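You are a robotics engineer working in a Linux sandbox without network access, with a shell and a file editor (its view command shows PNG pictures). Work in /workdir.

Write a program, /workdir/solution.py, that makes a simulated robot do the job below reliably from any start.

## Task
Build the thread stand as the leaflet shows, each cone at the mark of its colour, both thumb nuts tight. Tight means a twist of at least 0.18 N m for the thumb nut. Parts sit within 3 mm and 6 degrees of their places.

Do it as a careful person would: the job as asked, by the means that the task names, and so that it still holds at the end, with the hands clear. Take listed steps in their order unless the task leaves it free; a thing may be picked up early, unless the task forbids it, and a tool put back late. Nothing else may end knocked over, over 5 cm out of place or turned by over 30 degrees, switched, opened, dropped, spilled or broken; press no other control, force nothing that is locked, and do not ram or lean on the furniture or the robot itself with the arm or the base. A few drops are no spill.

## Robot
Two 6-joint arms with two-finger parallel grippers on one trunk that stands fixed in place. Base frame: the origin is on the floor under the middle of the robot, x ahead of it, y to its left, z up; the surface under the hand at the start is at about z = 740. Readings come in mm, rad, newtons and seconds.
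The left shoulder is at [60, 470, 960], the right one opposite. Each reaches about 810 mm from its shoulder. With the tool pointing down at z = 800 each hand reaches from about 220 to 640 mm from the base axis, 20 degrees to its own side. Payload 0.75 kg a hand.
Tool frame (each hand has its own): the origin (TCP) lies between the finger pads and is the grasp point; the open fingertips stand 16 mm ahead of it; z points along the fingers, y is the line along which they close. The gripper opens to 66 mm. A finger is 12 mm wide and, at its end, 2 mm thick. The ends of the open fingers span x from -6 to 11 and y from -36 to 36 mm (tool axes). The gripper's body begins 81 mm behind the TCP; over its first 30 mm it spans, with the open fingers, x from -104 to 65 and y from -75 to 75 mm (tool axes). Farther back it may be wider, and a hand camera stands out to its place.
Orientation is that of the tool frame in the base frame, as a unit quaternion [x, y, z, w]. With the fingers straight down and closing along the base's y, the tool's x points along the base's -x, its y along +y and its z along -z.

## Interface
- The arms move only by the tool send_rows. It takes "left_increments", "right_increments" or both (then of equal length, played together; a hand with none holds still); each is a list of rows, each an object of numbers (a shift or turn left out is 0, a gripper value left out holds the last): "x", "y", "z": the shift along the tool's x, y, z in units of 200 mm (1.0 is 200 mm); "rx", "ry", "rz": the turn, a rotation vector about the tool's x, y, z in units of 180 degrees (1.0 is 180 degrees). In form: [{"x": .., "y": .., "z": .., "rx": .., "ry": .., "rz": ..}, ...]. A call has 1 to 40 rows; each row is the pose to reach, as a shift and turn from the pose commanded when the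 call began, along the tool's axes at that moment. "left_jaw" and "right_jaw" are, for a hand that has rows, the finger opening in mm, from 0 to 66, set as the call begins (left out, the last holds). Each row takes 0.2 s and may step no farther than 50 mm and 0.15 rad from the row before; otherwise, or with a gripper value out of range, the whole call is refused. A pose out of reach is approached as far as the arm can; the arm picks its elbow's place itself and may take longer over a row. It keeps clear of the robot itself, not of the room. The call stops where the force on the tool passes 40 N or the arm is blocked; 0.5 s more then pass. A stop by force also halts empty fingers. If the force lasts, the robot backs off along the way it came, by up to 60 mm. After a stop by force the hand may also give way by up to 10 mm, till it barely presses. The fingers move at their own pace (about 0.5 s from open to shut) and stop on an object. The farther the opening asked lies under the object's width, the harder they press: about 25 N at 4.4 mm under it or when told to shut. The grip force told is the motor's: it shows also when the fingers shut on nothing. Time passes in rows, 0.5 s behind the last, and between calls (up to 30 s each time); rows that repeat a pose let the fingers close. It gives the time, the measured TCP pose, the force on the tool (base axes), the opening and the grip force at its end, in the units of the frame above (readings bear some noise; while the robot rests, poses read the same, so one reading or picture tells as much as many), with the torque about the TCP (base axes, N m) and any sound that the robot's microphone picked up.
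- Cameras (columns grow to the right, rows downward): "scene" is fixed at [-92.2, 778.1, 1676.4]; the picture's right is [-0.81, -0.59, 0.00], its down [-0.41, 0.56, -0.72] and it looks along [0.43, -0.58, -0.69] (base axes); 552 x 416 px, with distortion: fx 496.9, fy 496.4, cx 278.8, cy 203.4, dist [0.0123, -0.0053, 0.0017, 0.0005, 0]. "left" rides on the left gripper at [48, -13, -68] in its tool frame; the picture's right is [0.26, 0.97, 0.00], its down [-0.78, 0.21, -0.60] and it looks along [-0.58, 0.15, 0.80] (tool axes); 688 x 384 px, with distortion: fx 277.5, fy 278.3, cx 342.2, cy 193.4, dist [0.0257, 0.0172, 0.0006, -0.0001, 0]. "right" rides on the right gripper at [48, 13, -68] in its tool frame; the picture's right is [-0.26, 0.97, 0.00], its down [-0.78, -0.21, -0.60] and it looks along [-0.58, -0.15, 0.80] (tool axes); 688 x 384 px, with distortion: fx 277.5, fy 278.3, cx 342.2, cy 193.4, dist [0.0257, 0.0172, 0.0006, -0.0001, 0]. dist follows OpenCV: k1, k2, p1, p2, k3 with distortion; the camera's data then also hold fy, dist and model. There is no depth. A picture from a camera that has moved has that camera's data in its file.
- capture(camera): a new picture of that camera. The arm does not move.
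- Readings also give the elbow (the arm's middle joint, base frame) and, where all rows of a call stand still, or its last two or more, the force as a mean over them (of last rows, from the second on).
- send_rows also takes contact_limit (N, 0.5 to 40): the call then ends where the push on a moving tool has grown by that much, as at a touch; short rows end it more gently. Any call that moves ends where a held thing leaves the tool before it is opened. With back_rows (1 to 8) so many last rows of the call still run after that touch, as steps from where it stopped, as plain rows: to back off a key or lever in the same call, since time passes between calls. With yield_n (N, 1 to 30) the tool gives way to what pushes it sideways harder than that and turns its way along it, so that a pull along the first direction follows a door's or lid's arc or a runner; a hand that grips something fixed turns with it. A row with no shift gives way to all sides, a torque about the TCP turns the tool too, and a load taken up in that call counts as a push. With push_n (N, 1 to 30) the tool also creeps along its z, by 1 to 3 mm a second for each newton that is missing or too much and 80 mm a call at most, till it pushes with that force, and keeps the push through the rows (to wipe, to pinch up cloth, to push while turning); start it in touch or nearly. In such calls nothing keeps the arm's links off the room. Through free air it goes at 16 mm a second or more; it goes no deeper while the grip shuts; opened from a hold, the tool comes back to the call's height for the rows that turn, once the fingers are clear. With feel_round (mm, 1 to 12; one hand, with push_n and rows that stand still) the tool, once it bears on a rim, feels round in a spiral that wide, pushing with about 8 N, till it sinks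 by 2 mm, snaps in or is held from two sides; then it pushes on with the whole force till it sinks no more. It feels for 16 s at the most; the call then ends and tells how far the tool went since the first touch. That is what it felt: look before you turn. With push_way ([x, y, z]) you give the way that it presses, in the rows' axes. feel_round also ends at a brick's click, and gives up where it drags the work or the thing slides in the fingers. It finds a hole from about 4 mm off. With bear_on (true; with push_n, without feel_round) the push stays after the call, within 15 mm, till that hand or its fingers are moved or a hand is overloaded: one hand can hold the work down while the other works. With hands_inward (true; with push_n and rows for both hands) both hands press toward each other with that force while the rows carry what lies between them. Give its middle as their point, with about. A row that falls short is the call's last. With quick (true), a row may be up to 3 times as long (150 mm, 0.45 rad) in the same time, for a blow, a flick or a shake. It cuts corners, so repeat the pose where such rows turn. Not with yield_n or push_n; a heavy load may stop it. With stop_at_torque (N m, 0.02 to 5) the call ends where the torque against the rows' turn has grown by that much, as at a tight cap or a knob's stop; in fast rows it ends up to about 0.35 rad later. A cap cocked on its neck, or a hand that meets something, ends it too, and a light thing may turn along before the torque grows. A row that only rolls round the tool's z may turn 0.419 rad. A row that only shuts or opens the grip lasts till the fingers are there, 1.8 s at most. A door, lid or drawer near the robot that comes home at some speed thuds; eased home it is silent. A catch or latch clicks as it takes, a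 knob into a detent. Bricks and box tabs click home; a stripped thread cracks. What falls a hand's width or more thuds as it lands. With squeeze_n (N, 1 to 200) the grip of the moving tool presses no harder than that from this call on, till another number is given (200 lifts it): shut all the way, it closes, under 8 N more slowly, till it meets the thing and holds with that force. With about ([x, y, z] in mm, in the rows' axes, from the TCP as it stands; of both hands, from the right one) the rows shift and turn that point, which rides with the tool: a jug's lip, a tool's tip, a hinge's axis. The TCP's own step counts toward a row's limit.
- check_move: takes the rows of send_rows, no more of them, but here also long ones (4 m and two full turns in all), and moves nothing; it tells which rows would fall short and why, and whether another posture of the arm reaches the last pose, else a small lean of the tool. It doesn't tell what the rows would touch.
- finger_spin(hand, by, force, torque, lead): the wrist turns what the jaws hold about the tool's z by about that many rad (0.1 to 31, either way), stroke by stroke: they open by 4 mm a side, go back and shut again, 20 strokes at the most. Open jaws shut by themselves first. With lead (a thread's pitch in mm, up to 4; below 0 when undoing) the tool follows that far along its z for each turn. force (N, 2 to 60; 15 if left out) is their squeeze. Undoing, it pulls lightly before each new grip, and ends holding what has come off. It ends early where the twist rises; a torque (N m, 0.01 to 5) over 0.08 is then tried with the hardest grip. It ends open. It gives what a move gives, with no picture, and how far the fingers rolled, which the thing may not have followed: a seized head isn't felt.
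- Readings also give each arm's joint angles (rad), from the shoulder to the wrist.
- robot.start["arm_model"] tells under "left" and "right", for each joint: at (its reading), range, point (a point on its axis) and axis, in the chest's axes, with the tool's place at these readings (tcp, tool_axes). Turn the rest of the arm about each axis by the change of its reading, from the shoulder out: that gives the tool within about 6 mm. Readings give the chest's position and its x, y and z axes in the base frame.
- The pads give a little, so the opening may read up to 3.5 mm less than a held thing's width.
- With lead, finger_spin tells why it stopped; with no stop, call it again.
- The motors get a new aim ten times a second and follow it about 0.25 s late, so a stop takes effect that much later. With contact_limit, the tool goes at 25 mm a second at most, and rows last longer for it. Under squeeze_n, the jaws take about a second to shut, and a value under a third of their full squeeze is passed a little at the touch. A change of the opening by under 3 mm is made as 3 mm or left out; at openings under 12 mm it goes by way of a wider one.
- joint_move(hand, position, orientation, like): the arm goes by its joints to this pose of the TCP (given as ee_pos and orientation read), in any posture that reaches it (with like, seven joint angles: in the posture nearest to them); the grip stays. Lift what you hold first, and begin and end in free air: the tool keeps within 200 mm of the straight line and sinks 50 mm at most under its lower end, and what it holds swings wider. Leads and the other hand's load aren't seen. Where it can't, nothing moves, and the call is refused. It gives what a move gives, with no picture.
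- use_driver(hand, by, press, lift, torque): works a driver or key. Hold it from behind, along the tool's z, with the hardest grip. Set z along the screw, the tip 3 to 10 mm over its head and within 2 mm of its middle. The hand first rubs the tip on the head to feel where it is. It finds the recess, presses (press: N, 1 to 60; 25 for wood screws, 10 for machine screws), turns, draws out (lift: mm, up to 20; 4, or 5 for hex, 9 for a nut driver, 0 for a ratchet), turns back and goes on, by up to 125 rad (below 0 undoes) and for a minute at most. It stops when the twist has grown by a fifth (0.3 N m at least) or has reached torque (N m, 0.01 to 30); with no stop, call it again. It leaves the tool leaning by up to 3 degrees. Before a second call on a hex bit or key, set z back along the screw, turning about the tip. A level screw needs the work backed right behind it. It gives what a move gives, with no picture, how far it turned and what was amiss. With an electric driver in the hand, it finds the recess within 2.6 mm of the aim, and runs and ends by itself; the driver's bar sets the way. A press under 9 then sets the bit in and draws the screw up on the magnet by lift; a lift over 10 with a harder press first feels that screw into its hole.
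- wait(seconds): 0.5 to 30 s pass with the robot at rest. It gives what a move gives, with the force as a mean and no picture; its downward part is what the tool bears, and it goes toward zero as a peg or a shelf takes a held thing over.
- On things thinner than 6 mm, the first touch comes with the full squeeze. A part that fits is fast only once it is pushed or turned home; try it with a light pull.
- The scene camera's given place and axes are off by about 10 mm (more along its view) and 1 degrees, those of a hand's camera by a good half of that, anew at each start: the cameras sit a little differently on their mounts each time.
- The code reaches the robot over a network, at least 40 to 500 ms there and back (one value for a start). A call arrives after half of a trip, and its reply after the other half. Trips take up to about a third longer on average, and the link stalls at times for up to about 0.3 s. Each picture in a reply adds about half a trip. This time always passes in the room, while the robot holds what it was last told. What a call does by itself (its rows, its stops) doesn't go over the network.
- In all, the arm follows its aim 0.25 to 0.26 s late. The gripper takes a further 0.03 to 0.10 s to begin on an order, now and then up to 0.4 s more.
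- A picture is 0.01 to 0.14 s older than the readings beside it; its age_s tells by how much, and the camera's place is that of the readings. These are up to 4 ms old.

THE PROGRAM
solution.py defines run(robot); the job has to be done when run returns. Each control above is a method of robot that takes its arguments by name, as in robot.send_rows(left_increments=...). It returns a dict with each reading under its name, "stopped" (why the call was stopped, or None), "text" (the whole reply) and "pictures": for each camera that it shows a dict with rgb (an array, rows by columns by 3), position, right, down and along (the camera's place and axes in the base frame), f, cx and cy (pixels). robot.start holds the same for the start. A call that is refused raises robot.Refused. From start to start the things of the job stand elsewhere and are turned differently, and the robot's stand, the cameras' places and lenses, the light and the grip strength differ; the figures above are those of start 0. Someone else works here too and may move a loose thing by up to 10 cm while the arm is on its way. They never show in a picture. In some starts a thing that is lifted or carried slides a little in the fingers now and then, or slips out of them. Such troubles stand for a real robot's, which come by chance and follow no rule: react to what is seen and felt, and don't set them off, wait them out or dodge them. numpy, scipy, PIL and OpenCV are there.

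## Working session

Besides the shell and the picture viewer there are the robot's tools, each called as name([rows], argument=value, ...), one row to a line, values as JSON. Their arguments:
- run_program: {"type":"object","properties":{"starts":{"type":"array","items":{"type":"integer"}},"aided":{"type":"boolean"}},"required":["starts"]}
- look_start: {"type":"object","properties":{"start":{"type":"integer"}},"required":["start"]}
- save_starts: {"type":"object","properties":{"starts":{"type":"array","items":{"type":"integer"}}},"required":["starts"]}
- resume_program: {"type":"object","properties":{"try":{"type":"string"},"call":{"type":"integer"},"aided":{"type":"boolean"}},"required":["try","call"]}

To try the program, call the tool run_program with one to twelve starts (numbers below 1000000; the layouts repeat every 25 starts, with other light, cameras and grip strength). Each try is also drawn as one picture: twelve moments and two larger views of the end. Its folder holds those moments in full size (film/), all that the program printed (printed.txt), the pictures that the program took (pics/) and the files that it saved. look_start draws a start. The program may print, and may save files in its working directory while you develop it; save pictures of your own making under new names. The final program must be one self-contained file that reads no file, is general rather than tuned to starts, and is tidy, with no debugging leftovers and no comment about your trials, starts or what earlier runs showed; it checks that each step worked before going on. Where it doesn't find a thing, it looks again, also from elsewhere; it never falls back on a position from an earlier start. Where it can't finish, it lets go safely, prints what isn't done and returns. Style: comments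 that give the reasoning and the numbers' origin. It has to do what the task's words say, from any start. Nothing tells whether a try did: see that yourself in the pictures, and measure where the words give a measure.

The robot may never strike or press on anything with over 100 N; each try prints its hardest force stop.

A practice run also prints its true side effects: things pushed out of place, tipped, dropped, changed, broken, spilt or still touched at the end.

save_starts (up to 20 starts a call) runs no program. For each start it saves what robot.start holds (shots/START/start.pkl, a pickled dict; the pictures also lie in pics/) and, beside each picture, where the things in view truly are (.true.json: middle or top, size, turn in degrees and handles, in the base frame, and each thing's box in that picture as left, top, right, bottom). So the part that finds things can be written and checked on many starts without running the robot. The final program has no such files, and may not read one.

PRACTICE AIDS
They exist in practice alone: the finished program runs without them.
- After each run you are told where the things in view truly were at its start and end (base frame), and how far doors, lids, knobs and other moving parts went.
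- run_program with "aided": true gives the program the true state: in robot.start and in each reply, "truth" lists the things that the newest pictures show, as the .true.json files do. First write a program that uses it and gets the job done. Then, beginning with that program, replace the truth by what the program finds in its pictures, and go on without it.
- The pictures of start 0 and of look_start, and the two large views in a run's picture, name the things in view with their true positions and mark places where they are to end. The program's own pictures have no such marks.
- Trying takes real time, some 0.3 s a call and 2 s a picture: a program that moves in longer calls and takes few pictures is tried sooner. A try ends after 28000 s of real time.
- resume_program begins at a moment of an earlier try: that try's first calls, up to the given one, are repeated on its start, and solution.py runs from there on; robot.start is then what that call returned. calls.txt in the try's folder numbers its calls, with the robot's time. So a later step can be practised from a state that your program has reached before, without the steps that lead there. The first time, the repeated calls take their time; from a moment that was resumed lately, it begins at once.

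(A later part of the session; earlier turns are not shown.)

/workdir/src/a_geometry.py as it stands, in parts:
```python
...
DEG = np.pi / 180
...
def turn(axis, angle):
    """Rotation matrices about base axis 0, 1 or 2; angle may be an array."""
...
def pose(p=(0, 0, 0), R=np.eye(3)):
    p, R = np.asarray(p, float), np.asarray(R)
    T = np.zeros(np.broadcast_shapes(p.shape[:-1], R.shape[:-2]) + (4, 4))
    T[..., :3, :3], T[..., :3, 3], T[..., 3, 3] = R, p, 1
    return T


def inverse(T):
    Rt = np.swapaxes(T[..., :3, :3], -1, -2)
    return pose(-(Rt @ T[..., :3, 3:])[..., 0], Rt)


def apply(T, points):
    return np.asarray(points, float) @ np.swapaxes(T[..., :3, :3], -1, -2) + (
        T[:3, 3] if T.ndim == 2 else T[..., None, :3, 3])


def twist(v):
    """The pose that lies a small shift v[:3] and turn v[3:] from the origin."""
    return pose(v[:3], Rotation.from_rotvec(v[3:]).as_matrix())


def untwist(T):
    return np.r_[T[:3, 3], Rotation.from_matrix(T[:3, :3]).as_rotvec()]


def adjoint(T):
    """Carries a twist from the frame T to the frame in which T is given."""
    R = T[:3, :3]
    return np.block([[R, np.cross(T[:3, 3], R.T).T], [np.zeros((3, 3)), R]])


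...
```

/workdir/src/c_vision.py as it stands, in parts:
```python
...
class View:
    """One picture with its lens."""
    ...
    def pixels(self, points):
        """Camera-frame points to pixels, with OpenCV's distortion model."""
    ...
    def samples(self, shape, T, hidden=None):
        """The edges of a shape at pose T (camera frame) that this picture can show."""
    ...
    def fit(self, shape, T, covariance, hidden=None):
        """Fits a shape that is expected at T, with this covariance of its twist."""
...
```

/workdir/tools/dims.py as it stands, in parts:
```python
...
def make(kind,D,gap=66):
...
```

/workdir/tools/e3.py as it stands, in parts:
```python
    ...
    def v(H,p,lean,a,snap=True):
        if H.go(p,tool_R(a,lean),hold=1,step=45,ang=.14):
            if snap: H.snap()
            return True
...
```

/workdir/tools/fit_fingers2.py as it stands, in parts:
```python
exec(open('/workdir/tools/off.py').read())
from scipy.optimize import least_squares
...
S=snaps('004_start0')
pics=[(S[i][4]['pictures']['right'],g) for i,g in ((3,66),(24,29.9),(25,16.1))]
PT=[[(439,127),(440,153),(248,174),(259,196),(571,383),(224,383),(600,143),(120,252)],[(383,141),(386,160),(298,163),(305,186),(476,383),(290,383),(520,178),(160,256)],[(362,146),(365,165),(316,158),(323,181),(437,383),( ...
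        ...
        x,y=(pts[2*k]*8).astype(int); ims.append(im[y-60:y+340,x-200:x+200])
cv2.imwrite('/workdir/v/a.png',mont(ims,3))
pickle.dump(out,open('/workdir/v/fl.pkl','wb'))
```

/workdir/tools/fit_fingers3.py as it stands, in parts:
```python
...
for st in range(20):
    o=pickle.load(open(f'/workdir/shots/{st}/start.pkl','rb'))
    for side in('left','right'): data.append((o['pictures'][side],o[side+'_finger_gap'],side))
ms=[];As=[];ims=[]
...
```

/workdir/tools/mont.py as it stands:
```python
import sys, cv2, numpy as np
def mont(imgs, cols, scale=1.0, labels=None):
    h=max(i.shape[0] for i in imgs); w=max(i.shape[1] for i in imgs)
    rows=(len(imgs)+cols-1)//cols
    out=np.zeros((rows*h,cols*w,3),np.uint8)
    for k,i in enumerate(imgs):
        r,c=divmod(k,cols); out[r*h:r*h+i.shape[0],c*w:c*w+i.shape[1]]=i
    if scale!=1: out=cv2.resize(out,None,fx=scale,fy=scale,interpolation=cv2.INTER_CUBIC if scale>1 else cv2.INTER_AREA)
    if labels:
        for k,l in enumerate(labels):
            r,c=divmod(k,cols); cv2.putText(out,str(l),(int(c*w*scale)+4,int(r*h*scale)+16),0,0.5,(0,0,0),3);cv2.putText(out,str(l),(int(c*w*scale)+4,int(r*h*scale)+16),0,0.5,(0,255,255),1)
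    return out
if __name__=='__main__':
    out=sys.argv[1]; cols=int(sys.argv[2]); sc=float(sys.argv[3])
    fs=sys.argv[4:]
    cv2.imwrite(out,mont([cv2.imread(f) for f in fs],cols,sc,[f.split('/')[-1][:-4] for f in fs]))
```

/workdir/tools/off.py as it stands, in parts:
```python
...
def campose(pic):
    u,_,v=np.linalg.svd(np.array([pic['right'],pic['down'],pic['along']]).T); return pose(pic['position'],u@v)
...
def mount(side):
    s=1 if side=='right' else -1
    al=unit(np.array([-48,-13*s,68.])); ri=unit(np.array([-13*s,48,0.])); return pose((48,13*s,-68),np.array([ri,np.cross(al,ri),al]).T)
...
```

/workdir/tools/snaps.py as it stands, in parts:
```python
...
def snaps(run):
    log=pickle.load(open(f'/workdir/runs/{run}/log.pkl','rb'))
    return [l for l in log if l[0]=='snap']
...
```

run_program(starts=[0,2,5,8], aided=true)

```text
start 0: the program ran to its end; ended at 69 s after 72 calls; force stops 0; side effects: none; picture: runs/005_start0/film.png
truly, at the start (base frame, mm): thread stand foot middle [437.0, 80.0, 797.0], turned -89.0 degrees; square post middle [546.0, 249.0, 866.0], turned -96.0 degrees; square post middle [605.0, 242.0, 866.0], turned -96.0 degrees; cone dish middle [323.0, -228.0, 750.0], turned -86.0 degrees; cone holder middle [693.0, 345.0, 757.0], turned -140.0 degrees; binding thread cone middle [591.0, 359.0, 824.0], turned -97.0 degrees; cone dish middle [468.0, -210.0, 750.0], turned -80.0 degrees; cone holder middle [538.0, 19.0, 757.0], turned 100.0 degrees; binding thread cone middle [308.0, 452.0, 824.0], turned 95.0 degrees; cone dish middle [676.0, -267.0, 750.0], turned 31.0 degrees; cone holder middle [579.0, 168.0, 757.0], turned 109.0 degrees; binding thread cone middle [457.0, 363.0, 824.0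], turned 6.0 degrees; thread guide bar middle [310.0, 89.0, 758.0], turned -91.0 degrees; thumb nut middle [596.0, -50.0, 749.0], turned -114.0 degrees; thumb nut middle [530.0, -49.0, 749.0], turned 83.0 degrees; toothed pulley middle [320.0, 645.0, 750.0], turned -90.0 degrees
truly, at the end (base frame, mm): thread stand foot middle [437.0, 80.0, 797.0], turned -89.0 degrees; square post middle [546.0, 249.0, 866.0], turned -96.0 degrees; square post middle [605.0, 242.0, 866.0], turned -96.0 degrees; cone dish middle [323.0, -228.0, 750.0], turned -86.0 degrees; cone holder middle [693.0, 345.0, 757.0], turned -140.0 degrees; binding thread cone middle [591.0, 359.0, 824.0], turned -97.0 degrees; cone dish middle [468.0, -210.0, 750.0], turned -80.0 degrees; cone holder middle [538.0, 19.0, 757.0], turned 100.0 degrees; binding thread cone middle [308.0, 452.0, 824.0], turned 95.0 degrees; cone dish middle [676.0, -267.0, 750.0], turned 31.0 degrees; cone holder middle [579.0, 168.0, 757.0], turned 109.0 degrees; binding thread cone middle [457.0, 363.0, 824.0], turned 6.0 degrees; thread guide bar middle [310.0, 89.0, 758.0], turned -91.0 degrees; thumb nut middle [596.0, -50.0, 749.0], turned -114.0 degrees; thumb nut middle [530.0, -49.0, 749.0], turned 83.0 degrees; bar rest middle [310.0, 89.0, 747.0], turned -91.0 degrees
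] dq [ -3.21 -10.77   9.74  -0.24  -2.35  -6.42] F [-3.5, -2.2, -1.2] gap 66.0 None t 41.7 real 1.1
snap 19
right go [ 388.71 -130.91  909.79] err [2.29 0.11 6.71] dq [ -1.19  -5.35 -14.21  -5.32  17.99  -3.42] F [0.7, 0.5, 1.3] gap 66.0 None t 43.0 real 0.8
snap 20
right go [ 270.83 -142.06  960.02] err [ 2.57  0.76 -5.32] dq [-4.96 16.92 -2.63 -0.05 -6.26 -6.51] F [2.4, 2.4, -0.4] gap 66.0 None t 44.6 real 1.5
snap 21
right go [ 270.83 -142.06  935.02] err [2.47 0.06 5.48] dq [-2.96 -9.09 -5.44 -5.8   7.82 -0.7 ] F [0.0, 0.7, 1.5] gap 66.0 None t 45.7 real 0.9
snap 22
right go [ 270.83 -142.06  960.02] err [  0.47  -2.54 -10.22] dq [  0.04  20.92   9.37 -11.05  -2.26   8.49] F [-0.3, 0.7, -2.8] gap 66.0 None t 46.8 real 1.1
snap 23
right go [ 368.43 -100.29  988.46] err [-0.83 -1.31  1.14] dq [ 3.55 -9.02  9.08 -9.24 -5.34  8.24] F [-2.4, -2.9, -1.2] gap 66.0 None t 48.6 real 2.0
snap 24
right go [ 309.85 -355.83 1026.05] err [ 1.35  1.33 -0.45] dq [ 2.78  6.15 -2.58  2.94 -3.35 -2.16] F [2.7, 1.4, 1.2] gap 66.0 None t 50.6 real 2.1
snap 25
right go [ 251.2  -275.61 1035.18] err [ 0.    0.71 -1.08] dq [ 8.73  2.94  0.83 -8.09 -3.22  6.07] F [2.2, 1.2, 1.3] gap 66.0 None t 52.1 real 2.3
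snap 26
right go [345.29 -94.33 958.77] err [-0.39 -3.37  1.73] dq [ -1.63 -13.65  13.95  -2.63  -4.96   1.45] F [-1.8, -3.5, -0.5] gap 66.0 None t 53.9 real 2.1
snap 27
right go [ 436.13 -169.68  913.33] err [-1.43 -0.42  1.97] dq [ 1.27 -9.43  8.8   0.6  -4.21  2.16] F [-4.3, -3.0, -0.5] gap 66.0 None t 56.0 real 2.1
snap 28
right go [308.68 -63.5  916.67] err [ 0.82 -3.1  -4.87] dq [-1.47  7.35  5.81 -7.45  3.86 -1.15] F [-1.1, -1.7, -0.9] gap 66.0 None t 59.0 real 2.5
snap 29
right go [ 332.34  -36.68 1036.07] err [-0.84 -0.52  1.63] dq [  5.54  -2.19  -2.25 -11.54   6.17  -8.49] F [-3.3, -4.3, -2.6] gap 66.0 None t 60.6 real 1.7
snap 30
right go [ 425.24 -260.86 1020.34] err [ 2.56  2.06 -6.54] dq [ 4.74 20.01 -5.45 -3.29 -4.13  4.85] F [2.7, 1.4, 0.0] gap 66.0 None t 63.9 real 3.3
snap 31
right go [ 425.24 -260.86  995.34] err [ 0.26  0.96 -0.84] dq [ 2.74  3.74 -5.17 -3.18  2.69  3.2 ] F [1.8, 1.4, 0.2] gap 66.0 None t 64.9 real 1.0
snap 32
right go [ 425.24 -260.86 1020.34] err [ -0.64   1.06 -10.24] dq [ 2.74 18.01  8.55  1.71 -4.13 -2.15] F [-0.3, 0.3, -2.4] gap 66.0 None t 66.0 real 1.1
snap 33
right go [339.42 -60.13 905.44] err [ 0.48 -2.17  1.46] dq [  1.11  -6.61   6.06 -10.06   2.09   3.13] F [-1.8, -4.3, -0.3] gap 66.0 None t 68.6 real 3.1
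snap 34
snap 35

start 2: the program ran to its end; ended at 78 s after 74 calls; force stops 0; side effects: none; picture: runs/005_start2/film.png
truly, at the start (base frame, mm): thread stand foot middle [435.0, 118.0, 797.0], turned -88.0 degrees; square post middle [550.0, 303.0, 866.0], turned -90.0 degrees; square post middle [610.0, 303.0, 866.0], turned -90.0 degrees; cone dish middle [300.0, -193.0, 750.0], turned 140.0 degrees; cone holder middle [550.0, 183.0, 757.0], turned 167.0 degrees; binding thread cone middle [654.0, 403.0, 824.0], turned 17.0 degrees; cone dish middle [484.0, -193.0, 750.0], turned 95.0 degrees; cone holder middle [610.0, 148.0, 757.0], turned 177.0 degrees; binding thread cone middle [315.0, 416.0, 824.0], turned 66.0 degrees; cone dish middle [699.0, -199.0, 750.0], turned -127.0 degrees; cone holder middle [538.0, 2.0, 757.0], turned 35.0 degrees; binding thread cone middle [485.0, 419.0, 824.0], turned 17.0 degrees; thread guide bar middle [305.0, 117.0, 758.0], turned -93.0 degrees; thumb nut middle [569.0, 80.0, 749.0], turned 41.0 degrees; thumb nut middle [562.0, -56.0, 749.0], turned -143.0 degrees; chain divider middle [370.0, -340.0, 755.0], turned -85.0 degrees
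truly, at the end (base frame, mm): thread stand foot middle [435.0, 118.0, 797.0], turned -88.0 degrees; square post middle [550.0, 303.0, 866.0], turned -90.0 degrees; square post middle [610.0, 303.0, 866.0], turned -90.0 degrees; cone dish middle [300.0, -193.0, 750.0], turned 140.0 degrees; cone holder middle [550.0, 183.0, 757.0], turned 167.0 degrees; binding thread cone middle [654.0, 403.0, 824.0], turned 17.0 degrees; cone dish middle [484.0, -193.0, 750.0], turned 95.0 degrees; cone holder middle [610.0, 148.0, 757.0], turned 177.0 degrees; binding thread cone middle [315.0, 416.0, 824.0], turned 66.0 degrees; cone dish middle [699.0, -199.0, 750.0], turned -127.0 degrees; cone holder middle [538.0, 2.0, 757.0], turned 35.0 degrees; binding thread cone middle [485.0, 419.0, 824.0], turned 17.0 degrees; thread guide bar middle [305.0, 117.0, 758.0], turned -93.0 degrees; thumb nut middle [569.0, 80.0, 749.0], turned 41.0 degrees; thumb nut middle [562.0, -56.0, 749.0], turned -143.0 degrees; bar rest middle [305.0, 117.0, 747.0], turned -93.0 degrees
.21  -4.18   7.71   9.17] F [1.5, 2.9, 1.7] gap 66.0 None t 48.6 real 2.3
snap 20
right go [ 240.55 -128.93 1001.14] err [-0.35 -1.77  2.16] dq [  2.02 -10.5    5.93  -6.08   0.4   -2.03] F [-0.7, -3.8, -1.2] gap 66.0 None t 50.5 real 1.7
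snap 21
right go [259.84 -61.68 923.65] err [-0.94 -4.52  4.15] dq [ -0.32 -18.23   9.25   5.35  10.21  -9.7 ] F [-0.7, -3.0, 0.3] gap 66.0 None t 52.3 real 1.5
snap 22
right go [ 349.97  -26.49 1003.38] err [-0.87 -0.51  3.22] dq [ 1.07 -6.41  1.53 -2.47  1.01 -0.57] F [-4.1, -6.2, -2.8] gap 66.0 None t 54.4 real 2.2
snap 23
right go [375.43 -20.27 917.12] err [-0.03  1.37 10.78] dq [  1.89 -10.33 -17.22  -3.51  18.64   5.47] F [1.2, 1.7, 3.0] gap 66.0 None t 56.2 real 2.0
snap 24
right go [239.25 -62.83 929.46] err [  0.45   0.63 -12.16] dq [ 1.2  27.99 -0.66 -6.26 -7.67  8.41] F [0.8, 4.1, -1.3] gap 66.0 None t 58.5 real 2.1
snap 25
right go [ 364.61 -104.01  971.04] err [-1.51 -0.19  3.16] dq [ 0.96 -7.84  2.69 -0.45  2.58  4.21] F [-2.2, -3.2, -1.9] gap 66.0 None t 61.4 real 2.7
snap 26
right go [ 364.61 -104.01  946.04] err [-0.61  0.61  8.26] dq [  0.96 -14.78  -4.9   -0.8    6.11   5.02] F [1.1, 0.3, 1.1] gap 66.0 None t 62.6 real 1.7
snap 27
right go [ 364.61 -104.01  971.04] err [-2.61 -0.89 -6.54] dq [ 2.96  7.16  9.69 -0.45 -1.42  6.21] F [-2.1, -1.1, -1.8] gap 66.0 None t 63.9 real 1.1
snap 28
right go [298.74 -21.11 946.98] err [-0.44 -3.79  2.72] dq [  0.33 -14.5   15.75  -3.27  -1.09  -1.15] F [-0.9, -4.7, -1.7] gap 66.0 None t 66.0 real 1.9
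snap 29
right go [ 443.56 -238.1   991.02] err [-4.96 -1.5   2.28] dq [ -0.31 -22.54  25.21   6.52  -8.6   -4.56] F [-3.9, -0.9, -0.5] gap 66.0 None t 69.0 real 3.5
snap 30
right go [ 389.49 -259.42  944.7 ] err [ 0.71 -0.58 -5.8 ] dq [ -5.67  20.33  -6.96   3.33   8.56 -14.41] F [3.0, 1.5, -0.1] gap 66.0 None t 70.7 real 1.9
snap 31
right go [ 278.25 -113.44 1019.11] err [-0.95 -3.16  2.19] dq [  0.42 -15.67  13.82  -3.11  -4.11   0.22] F [-1.1, -2.5, -1.7] gap 66.0 None t 73.3 real 1.5
snap 32
right go [ 278.25 -113.44  994.11] err [0.05 0.74 7.49] dq [  1.42 -12.34  -6.26  -3.29   5.11   4.14] F [0.6, 0.8, 1.1] gap 66.0 None t 74.6 real 1.1
snap 33
right go [ 278.25 -113.44 1019.11] err [-0.95  0.24 -3.31] dq [ 5.42  3.33  6.82 -9.11 -4.11 13.22] F [-0.3, -2.6, -1.5] gap 66.0 None t 75.9 real 1.1
snap 34
right go [344.13 -68.39 999.53] err [-4.23  1.89  1.67] dq [10.87 -9.47  9.24 -6.12 -8.17 10.86] F [-3.1, -4.7, -1.8] gap 66.0 None t 77.3 real 1.2
snap 35
snap 36

start 5: the program ran to its end; ended at 85 s after 70 calls; force stops 0; side effects: none; picture: runs/005_start5/film.png
truly, at the start (base frame, mm): thread stand foot middle [444.0, 115.0, 797.0], turned -87.0 degrees; square post middle [550.0, 303.0, 866.0], turned -90.0 degrees; square post middle [610.0, 303.0, 866.0], turned -90.0 degrees; cone dish middle [324.0, -191.0, 750.0], turned -91.0 degrees; cone holder middle [574.0, 250.0, 757.0], turned -87.0 degrees; binding thread cone middle [687.0, 415.0, 824.0], turned -15.0 degrees; cone dish middle [469.0, -165.0, 750.0], turned -92.0 degrees; cone holder middle [548.0, 113.0, 757.0], turned 85.0 degrees; binding thread cone middle [307.0, 387.0, 824.0], turned -83.0 degrees; cone dish middle [616.0, -199.0, 750.0], turned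 -77.0 degrees; cone holder middle [607.0, 134.0, 757.0], turned -69.0 degrees; binding thread cone middle [447.0, 416.0, 824.0], turned 101.0 degrees; thread guide bar middle [323.0, 116.0, 758.0], turned -91.0 degrees; thumb nut middle [552.0, 38.0, 749.0], turned -98.0 degrees; thumb nut middle [607.0, 35.0, 749.0], turned 29.0 degrees; toothed pulley middle [320.0, 695.0, 750.0], turned -90.0 degrees
truly, at the end (base frame, mm): thread stand foot middle [444.0, 115.0, 797.0], turned -87.0 degrees; square post middle [550.0, 303.0, 866.0], turned -90.0 degrees; square post middle [610.0, 303.0, 866.0], turned -90.0 degrees; cone dish middle [324.0, -191.0, 750.0], turned -91.0 degrees; cone holder middle [574.0, 250.0, 757.0], turned -87.0 degrees; binding thread cone middle [687.0, 415.0, 824.0], turned -15.0 degrees; cone dish middle [469.0, -165.0, 750.0], turned -92.0 degrees; cone holder middle [548.0, 113.0, 757.0], turned 85.0 degrees; binding thread cone middle [307.0, 387.0, 824.0], turned -83.0 degrees; cone dish middle [616.0, -199.0, 750.0], turned -77.0 degrees; cone holder middle [607.0, 134.0, 757.0], turned -69.0 degrees; binding thread cone middle [447.0, 416.0, 824.0], turned 101.0 degrees; thread guide bar middle [323.0, 116.0, 758.0], turned -91.0 degrees; thumb nut middle [552.0, 38.0, 749.0], turned -98.0 degrees; thumb nut middle [607.0, 35.0, 749.0], turned 29.0 degrees; bar rest middle [323.0, 116.0, 747.0], turned -91.0 degrees
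 -18.42] F [-0.3, -0.3, -1.2] gap 66.0 None t 47.7 real 1.7
UNREACHABLE [ 330.   -5. 1050.]
right go [ 443.52 -221.61  984.18] err [-5.32 -0.19  1.32] dq [  2.11 -14.77  16.55   3.28   0.68  -1.51] F [-3.2, -1.8, -1.2] gap 66.0 None t 50.4 real 4.0
snap 19
right go [ 244.5   -28.47 1028.18] err [-0.6  -2.93  1.52] dq [  2.13 -12.59  16.07  -5.97  -1.93   2.13] F [-0.8, -4.6, -1.5] gap 66.0 None t 54.1 real 3.9
snap 20
right go [ 445.45 -176.32  935.13] err [-2.05 -0.68  3.37] dq [  1.44 -13.58   9.92   2.52  -2.82  -3.87] F [-3.3, -3.0, 0.2] gap 66.0 None t 57.7 real 3.5
snap 21
right go [ 384.22 -139.1   944.02] err [-0.82 -2.   -0.12] dq [-2.03 -4.34  9.64  0.97 -0.73 -4.16] F [-2.3, -1.9, -1.0] gap 66.0 None t 60.2 real 2.1
snap 22
right go [ 351.76  -41.38 1036.39] err [ 0.14 -1.72  3.21] dq [-1.33 -6.59  0.33 -0.95  3.87 -4.9 ] F [-3.7, -4.9, -2.4] gap 66.0 None t 62.3 real 1.8
snap 23
right go [ 426.34 -231.25  985.38] err [ 1.16  0.35 -8.98] dq [-3.83 22.71  0.81 10.88 -2.17 -8.42] F [3.6, 2.2, 1.0] gap 66.0 None t 64.8 real 1.8
snap 24
right go [251.56 -78.45 954.98] err [-0.16 -3.05  2.32] dq [  1.5  -14.9   15.    -9.46  -6.35   8.34] F [-0.5, -3.2, -0.9] gap 66.0 None t 68.4 real 3.6
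snap 25
right go [365.59   9.4  920.4 ] err [ 0.21 -1.    3.1 ] dq [ 1.52 -8.11  4.46 -4.27  1.87  1.34] F [-3.3, -5.3, -1.3] gap 66.0 None t 70.7 real 2.1
snap 26
right go [ 385.8  -115.37  906.87] err [ -0.3    0.67 -11.57] dq [  2.66  32.42 -11.8   -2.62   8.77   0.87] F [3.2, 3.8, -0.7] gap 66.0 None t 72.6 real 1.4
snap 27
right go [ 314.54 -123.13 1020.38] err [ 1.66 -0.27 -7.98] dq [-1.07 16.12  1.2  -8.6  -2.12  8.09] F [2.7, 3.1, 0.5] gap 66.0 None t 75.0 real 2.5
snap 28
right go [ 327.72 -257.08 1005.43] err [-0.02  2.38 -3.33] dq [ 5.   13.36 -3.38 -0.34  1.17  4.45] F [2.5, 2.8, 0.5] gap 66.0 None t 77.1 real 1.8
snap 29
right go [300.56 -29.04 985.34] err [-0.36 -2.96  1.76] dq [  0.01 -13.79  14.58  -3.96  -6.33   0.18] F [-0.8, -4.5, -1.2] gap 66.0 None t 79.6 real 2.0
snap 30
right go [300.56 -29.04 960.34] err [ 0.74 -0.26  7.66] dq [  1.01 -13.84  -0.23  -5.92  -1.41   0.75] F [0.8, 0.0, 1.2] gap 66.0 None t 81.1 real 1.2
snap 31
right go [300.56 -29.04 985.34] err [ 0.04 -2.66 -5.94] dq [ 1.01  2.21 16.58 -8.96 -8.33  7.18] F [-0.9, -2.7, -1.4] gap 66.0 None t 82.5 real 1.1
snap 32
right go [ 304.64   22.59 1038.81] err [ 1.36 -1.49  3.39] dq [-0.57 -1.97 -6.3  -9.93  6.91 -5.03] F [-3.0, -6.2, -2.3] gap 66.0 None t 84.4 real 1.5
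snap 33
snap 34

start 8: the program ran to its end; ended at 87 s after 84 calls; force stops 0; side effects: none; picture: runs/005_start8/film.png
truly, at the start (base frame, mm): thread stand foot middle [442.0, 63.0, 797.0], turned -91.0 degrees; square post middle [545.0, 254.0, 866.0], turned -95.0 degrees; square post middle [605.0, 249.0, 866.0], turned -95.0 degrees; cone dish middle [375.0, -239.0, 750.0], turned 29.0 degrees; cone holder middle [555.0, 168.0, 757.0], turned 164.0 degrees; binding thread cone middle [620.0, 355.0, 824.0], turned -86.0 degrees; cone dish middle [532.0, -221.0, 750.0], turned -95.0 degrees; cone holder middle [559.0, 64.0, 757.0], turned 35.0 degrees; binding thread cone middle [316.0, 354.0, 824.0], turned 117.0 degrees; cone dish middle [698.0, -255.0, 750.0], turned 48.0 degrees; cone holder middle [555.0, -8.0, 757.0], turned 170.0 degrees; binding thread cone middle [487.0, 367.0, 824.0], turned 5.0 degrees; thread guide bar middle [317.0, 59.0, 758.0], turned -95.0 degrees; thumb nut middle [561.0, -72.0, 749.0], turned 173.0 degrees; thumb nut middle [543.0, -122.0, 749.0], turned -71.0 degrees; bar rest middle [317.0, 59.0, 747.0], turned -95.0 degrees
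truly, at the end (base frame, mm): thread stand foot middle [442.0, 63.0, 797.0], turned -91.0 degrees; square post middle [545.0, 254.0, 866.0], turned -95.0 degrees; square post middle [605.0, 249.0, 866.0], turned -95.0 degrees; cone dish middle [375.0, -239.0, 750.0], turned 29.0 degrees; cone holder middle [555.0, 168.0, 757.0], turned 164.0 degrees; binding thread cone middle [620.0, 355.0, 824.0], turned -86.0 degrees; cone dish middle [532.0, -221.0, 750.0], turned -95.0 degrees; cone holder middle [559.0, 64.0, 757.0], turned 35.0 degrees; binding thread cone middle [316.0, 354.0, 824.0], turned 117.0 degrees; cone dish middle [698.0, -255.0, 750.0], turned 48.0 degrees; cone holder middle [555.0, -8.0, 757.0], turned 170.0 degrees; binding thread cone middle [487.0, 367.0, 824.0], turned 5.0 degrees; thread guide bar middle [317.0, 59.0, 758.0], turned -95.0 degrees; thumb nut middle [561.0, -72.0, 749.0], turned 173.0 degrees; thumb nut middle [543.0, -122.0, 749.0], turned -71.0 degrees; bar rest middle [317.0, 59.0, 747.0], turned -95.0 degrees
69 -5.43 11.85 11.6 ] F [2.9, 2.5, 1.0] gap 66.0 None t 56.8 real 1.7
snap 25
right go [ 317.3  -300.55 1009.75] err [-3.6   0.05  8.05] dq [  3.18 -21.32  -9.04  -4.79  23.15   6.67] F [0.4, -0.3, 1.3] gap 66.0 None t 58.3 real 1.6
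snap 26
right go [ 317.3  -300.55 1034.75] err [-4.6  -0.55 -3.05] dq [ 2.18 -2.2   8.31  1.57 11.85 -0.4 ] F [0.7, 0.4, -2.1] gap 66.0 None t 59.8 real 1.2
snap 27
right go [ 298.34 -311.62  936.79] err [-0.94  0.32  2.61] dq [-2.06 -4.98 -8.47 -0.52 17.4  -0.96] F [2.1, 0.7, 0.2] gap 66.0 None t 61.7 real 1.7
snap 28
right go [ 324.34 -156.38 1004.37] err [-4.04 -3.42  2.03] dq [  5.63 -20.32  21.2   -8.79  -2.98   8.99] F [-1.5, -3.3, -1.0] gap 66.0 None t 63.9 real 2.1
snap 29
right go [ 330.74 -161.29  973.04] err [-1.84 -0.21 -2.34] dq [ 4.77  5.24  1.92 -5.24  5.51 10.13] F [1.1, 3.3, 1.3] gap 66.0 None t 65.6 real 1.4
snap 30
right go [ 365.63 -202.87  966.84] err [-0.13  0.47 -4.24] dq [ 3.6   9.4   1.67 -6.72 -3.07  6.71] F [2.8, 2.4, 0.2] gap 66.0 None t 67.5 real 1.9
snap 31
right go [ 365.63 -202.87  941.84] err [-0.63  0.07  4.46] dq [  2.6  -14.47   5.9   -5.13  -3.52   8.12] F [1.1, 0.1, 1.7] gap 66.0 None t 69.0 real 1.3
snap 32
right go [ 365.63 -202.87  966.84] err [ -3.43  -1.73 -12.24] dq [  3.6   14.4   20.67  -2.72 -10.07   3.71] F [-0.7, 0.0, -2.0] gap 66.0 None t 70.5 real 1.3
snap 33
right go [420.36 -88.55 982.4 ] err [ 2.94 -0.05 -0.7 ] dq [ -5.6   11.29 -17.54   2.3    8.36  -1.07] F [-3.8, -4.9, -2.4] gap 66.0 None t 72.6 real 1.8
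snap 34
right go [277.19 -83.79 934.53] err [ 1.51  2.19 -7.33] dq [  0.32  25.32 -11.01  -4.16   2.48  -5.23] F [2.0, 3.1, -0.8] gap 66.0 None t 75.8 real 2.6
snap 35
right go [ 414.48 -177.01  921.98] err [-1.58 -1.89  1.82] dq [ -0.61 -11.95  12.02  -0.12  -3.66  -5.05] F [-3.6, -2.6, -0.9] gap 66.0 None t 78.4 real 1.7
snap 36
right go [ 314.55  -33.26 1009.09] err [-1.95  0.76  0.81] dq [ 6.1   2.59 -5.14 -2.75  7.29 -2.69] F [-2.3, -5.0, -1.2] gap 66.0 None t 81.1 real 2.3
snap 37
right go [314.55 -33.26 984.09] err [-1.05  2.06  5.91] dq [  4.1   -0.57 -17.4   -1.23  12.83  -2.79] F [1.3, 0.5, 1.1] gap 66.0 None t 82.6 real 1.2
snap 38
right go [ 314.55  -33.26 1009.09] err [-1.05  1.66  1.51] dq [  6.1    4.59 -12.14  -4.75   9.29   0.31] F [-2.8, -4.5, -2.9] gap 66.0 None t 84.1 real 0.9
snap 39
right go [373.31 -35.78 973.51] err [-0.51 -0.52  2.19] dq [  4.41  -1.33  -6.53 -10.07  10.87  -4.02] F [-4.6, -6.6, -1.5] gap 66.0 None t 86.0 real 1.6
snap 40
snap 41
```

```bash
cd /workdir; ls -la --time-style=full-iso runs/*/log.pkl runs/*/solution.py
```

```text
-rw-r--r-- 1 agent agent  7895600 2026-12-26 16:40:50.426772815 +0000 runs/003_start1/log.pkl
-rw-r--r-- 1 agent agent     2819 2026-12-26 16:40:24.067524057 +0000 runs/003_start1/solution.py
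-rw-r--r-- 1 agent agent 30983016 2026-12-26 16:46:24.614786911 +0000 runs/004_start0/log.pkl
-rw-r--r-- 1 agent agent     4594 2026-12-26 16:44:42.491219396 +0000 runs/004_start0/solution.py
-rw-r--r-- 1 agent agent 30869178 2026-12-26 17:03:01.934828976 +0000 runs/005_start0/log.pkl
-rw-r--r-- 1 agent agent     4545 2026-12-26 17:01:01.367670612 +0000 runs/005_start0/solution.py
-rw-r--r-- 1 agent agent 31669106 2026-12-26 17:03:13.882829480 +0000 runs/005_start2/log.pkl
-rw-r--r-- 1 agent agent     4545 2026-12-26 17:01:00.638823860 +0000 runs/005_start2/solution.py
-rw-r--r-- 1 agent agent 30069349 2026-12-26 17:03:15.294829540 +0000 runs/005_start5/log.pkl
-rw-r--r-- 1 agent agent     4545 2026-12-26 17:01:02.451167697 +0000 runs/005_start5/solution.py
-rw-r--r-- 1 agent agent 35668279 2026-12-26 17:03:25.118829954 +0000 runs/005_start8/log.pkl
-rw-r--r-- 1 agent agent     4545 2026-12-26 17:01:01.457385646 +0000 runs/005_start8/solution.py
```

```bash
cd /workdir; cat > tools/cal.py <<'EOF'
exec(open('/workdir/tools/off.py').read()); exec(open('/workdir/src/c_vision.py').read())
from scipy.optimize import least_squares
KIND={'thread stand foot':'foot','square post':'post','cone dish':'dish','cone holder':'holder','thumb nut':'nut','binding thread cone':'cone','thread guide bar':'bar'}
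def truth_things(tr):
    out=[]
    for t in tr:
        if t['name'] in KIND:
            k=KIND[t['name']]; out.append((k,pose((*t['centre'][:2],t['foot_top_z'][0]),turn(2,(t['yaw']+90)*DEG if k in('foot','bar','post') else 0.))))
    return out
class Group:
    def __init__(s,items): s.items=items
    def edges(s,eye):
        out=[]
        for i,(sh,T) in enumerate(s.items):
            P,tg,into,look,g=sh.edges(apply(inverse(T),eye)); out.append((apply(T,P),tg@T[:3,:3].T,into@T[:3,:3].T,look,g+1000*i))
        return [np.concatenate(a) for a in zip(*out)]
    def hides(s,eye,P,m):
        h=np.zeros(len(P),bool)
        for sh,T in s.items: I=inverse(T); h|=sh.hides(apply(I,eye),apply(I,P),m)
        return h
def mask_fingers(view,M,gap):
    I=inverse(M); m=np.ones_like(view.clear)
    for w in(1,-1):
        g=gap/2
        pts=np.array([(0.7,g,16),(10.6,g,16),(10.6,g+1.9,16),(18,g+19,-23),(19,g+60,-24),(-30,g+90,-60),(-30,g+8,-66)])*(1,w,1)
        P=np.vstack([np.linspace(a,b,12) for a,b in zip(pts,np.roll(pts,-1,0))])
        cv2.fillPoly(m,[np.clip(view.pixels(apply(I,P)),-3000,3000).round().astype(np.int32)],0)
    view.clear=cv2.erode(m,np.ones((9,9),np.uint8))
def draw(pic,fits):
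    im=pic['rgb'][:,:,::-1].copy()
    for f in fits:
        if f is None: continue
        for p,w in zip(f.samples.uv,f.found): cv2.circle(im,tuple((p*16).astype(int)),12,(255,0,0) if w>.4 else (0,0,255),-1,cv2.LINE_AA,4)
    return im
MC=np.diag([3.5,3.5,6.5,.011,.011,.015])**2
def load(run):
    log=pickle.load(open(f'/workdir/runs/{run}/log.pkl','rb')); out=[]; last={}
    for l in log:
        if l[0]=='go': last=l[4]
        if l[0]=='snap' and l[1]!='scene': out.append(dict(side=l[1],pic=l[4]['pictures'][l[1]],o=last,cmd=pose(l[2],l[3]),truth=l[4]['truth']))
    return out
if __name__=='__main__':
  for run in sys.argv[1:]:
    shots=load(run); st=int(run.split('start')[1]); s0=pickle.load(open(f'/workdir/shots/{st}/start.pkl','rb'))
    tr={}
    for c in ['scene','left','right']:
        for x in json.load(open(f'/workdir/shots/{st}/pics/000_{c}.true.json'))['things']: tr[tuple(x['centre'])]=x
    things=truth_things(tr.values()); G=Group([(make(k,D),T) for k,T in things]); Ms={}
    for side in('left','right'):
        fs=[]
        for sh in [s for s in shots if s['side']==side][:5]:
            M=mount(side); A=adjoint(M); f=View(sh['pic']).fit(make('fingers',D,66),inverse(M),A@MC@A.T); fs.append((f.support,untwist(inverse(M)@inverse(f.pose))))
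        print(side,[round(f[0],2) for f in fs]); v=np.array([f[1] for f in fs]); print(np.median(v,0)*[1,1,1,57,57,57],v.std(0)*[1,1,1,57,57,57]); Ms[side]=M@twist(np.median(v,0))
    ims=[];prev={'left':np.eye(4),'right':np.eye(4)}
    for sh in shots:
        side=sh['side']; v=View(sh['pic']); mask_fingers(v,Ms[side],sh['o'][side+'_finger_gap']); read=campose(sh['pic'])@inverse(mount(side)); best=None; t=time.time()
        for E,sg in((prev[side],(3,.02)),(np.eye(4),(4,.06))):
            A=adjoint(read@E); f=v.fit(G,inverse(read@E@Ms[side]),A@np.diag([sg[0]]*3+[sg[1]]*3)**2@A.T)
            if f and(best is None or f.support>best.support): best=f
        f=best; true=inverse(f.pose)@inverse(Ms[side]); sh.update(read=read,true=true,M=Ms[side],support=f.support)
        if f.support>.45: prev[side]=inverse(read)@true
        print(side,'%.2f %.0f'%(f.support,f.amount),untwist(inverse(read)@true)*[1,1,1,57.3,57.3,57.3],'%.2fs'%(time.time()-t)); ims.append(draw(sh['pic'],[f]))
    pickle.dump((shots,things),open(f'/workdir/v/{run}.pkl','wb'))
    cv2.imwrite('/workdir/v/a.png',mont([ims[i] for i in (0,3,6,9,19,22,25,28)],2,1.2))
EOF
python3 tools/cal.py 005_start0
```

```text
left [np.float64(0.85), np.float64(0.93), np.float64(0.87), np.float64(0.88), np.float64(0.85)]
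[-4.67  0.15  1.26  0.04 -0.19  0.37] [0.02 0.04 0.06 0.01 0.01 0.02]
right [np.float64(0.95), np.float64(0.94), np.float64(0.96), np.float64(0.96), np.float64(0.96)]
[-1.31 -3.21 -1.72  0.21  0.11  0.2 ] [0.02 0.01 0.01 0.01 0.01 0.01]
left 0.57 272 [ 0.02 -6.32 -2.42  1.02 -2.67 -1.93] 0.16s
left 0.66 253 [ 1.01 -9.4  -1.    1.38 -2.51 -2.05] 0.12s
left 0.64 197 [-1.7  -9.47 -1.68  0.48 -2.88 -1.73] 0.10s
left 0.63 273 [  0.22 -11.1   -1.92   1.08  -2.67  -1.99] 0.16s
left 0.62 246 [-5.69 -8.46  0.2  -1.   -2.71 -1.3 ] 0.12s
left 0.61 226 [  0.21 -11.29  -2.59   1.25  -2.43  -1.73] 0.12s
left 0.65 204 [-6.64 -5.22  0.68 -1.77 -2.02 -1.35] 0.13s
left 0.64 206 [-6.65 -7.27 -0.87 -1.31 -2.26 -0.97] 0.14s
left 0.71 243 [-4.86 -1.11  1.25 -2.58  0.13 -1.4 ] 0.15s
left 0.54 294 [  6.95 -10.01  -6.17   2.83  -0.71  -1.43] 0.19s
left 0.58 231 [  3.67 -12.83  -4.05   2.6   -1.37  -1.25] 0.13s
left 0.71 246 [-6.66 -2.97  0.92 -2.33 -1.16 -1.46] 0.19s
left 0.62 278 [-5.38 -6.57 -3.9  -0.54 -2.62 -1.34] 0.20s
left 0.61 276 [-4.21 -6.3  -2.07 -0.38 -2.87 -1.23] 0.19s
left 0.61 280 [-3.75 -5.27 -1.41 -0.44 -2.97 -1.3 ] 0.19s
left 0.71 225 [-7.15 -5.8   0.83 -1.44 -2.41 -2.07] 0.14s
right 0.73 256 [ 0.27  3.92  0.96 -0.36 -1.84 -1.47] 0.17s
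right 0.73 370 [-1.19  1.23  2.11  0.71  0.72 -2.91] 0.21s
right 0.78 318 [-3.13  1.74  1.82  1.45 -0.11 -2.22] 0.18s
right 0.79 285 [-2.52  2.79  0.93  0.96 -0.66 -2.68] 0.14s
right 0.75 215 [-1.15  4.27 -1.18 -0.87 -1.47 -2.98] 0.16s
right 0.74 224 [-1.32  6.   -1.34 -0.72 -1.3  -3.03] 0.13s
right 0.75 216 [-1.37  5.19 -0.72 -0.7  -1.49 -2.98] 0.13s
right 0.82 295 [-3.02  2.83  0.57  0.99 -0.79 -2.28] 0.16s
right 0.80 353 [-0.5   0.73  0.52  0.91  0.78 -2.51] 0.18s
right 0.78 367 [-2.45  1.2  -0.04  0.7  -0.28 -2.81] 0.22s
right 0.79 294 [-3.23  3.11  0.31  0.5  -0.76 -2.79] 0.15s
right 0.77 278 [-3.42  0.32  1.1   0.97  0.79 -2.38] 0.16s
right 0.73 188 [-0.48  7.43 -0.3  -0.34 -1.5  -2.94] 0.11s
right 0.75 247 [ 0.44  5.09  0.4  -0.3  -1.84 -1.55] 0.15s
right 0.77 411 [-1.65  0.71  1.65  0.69  1.23 -2.28] 0.21s
right 0.76 409 [-1.86  0.8   1.45  0.66  1.25 -2.38] 0.21s
right 0.77 414 [-1.9   0.42  1.28  0.62  1.32 -2.28] 0.21s
right 0.77 194 [-0.86  6.03 -0.52 -0.2  -1.44 -2.88] 0.10s
```

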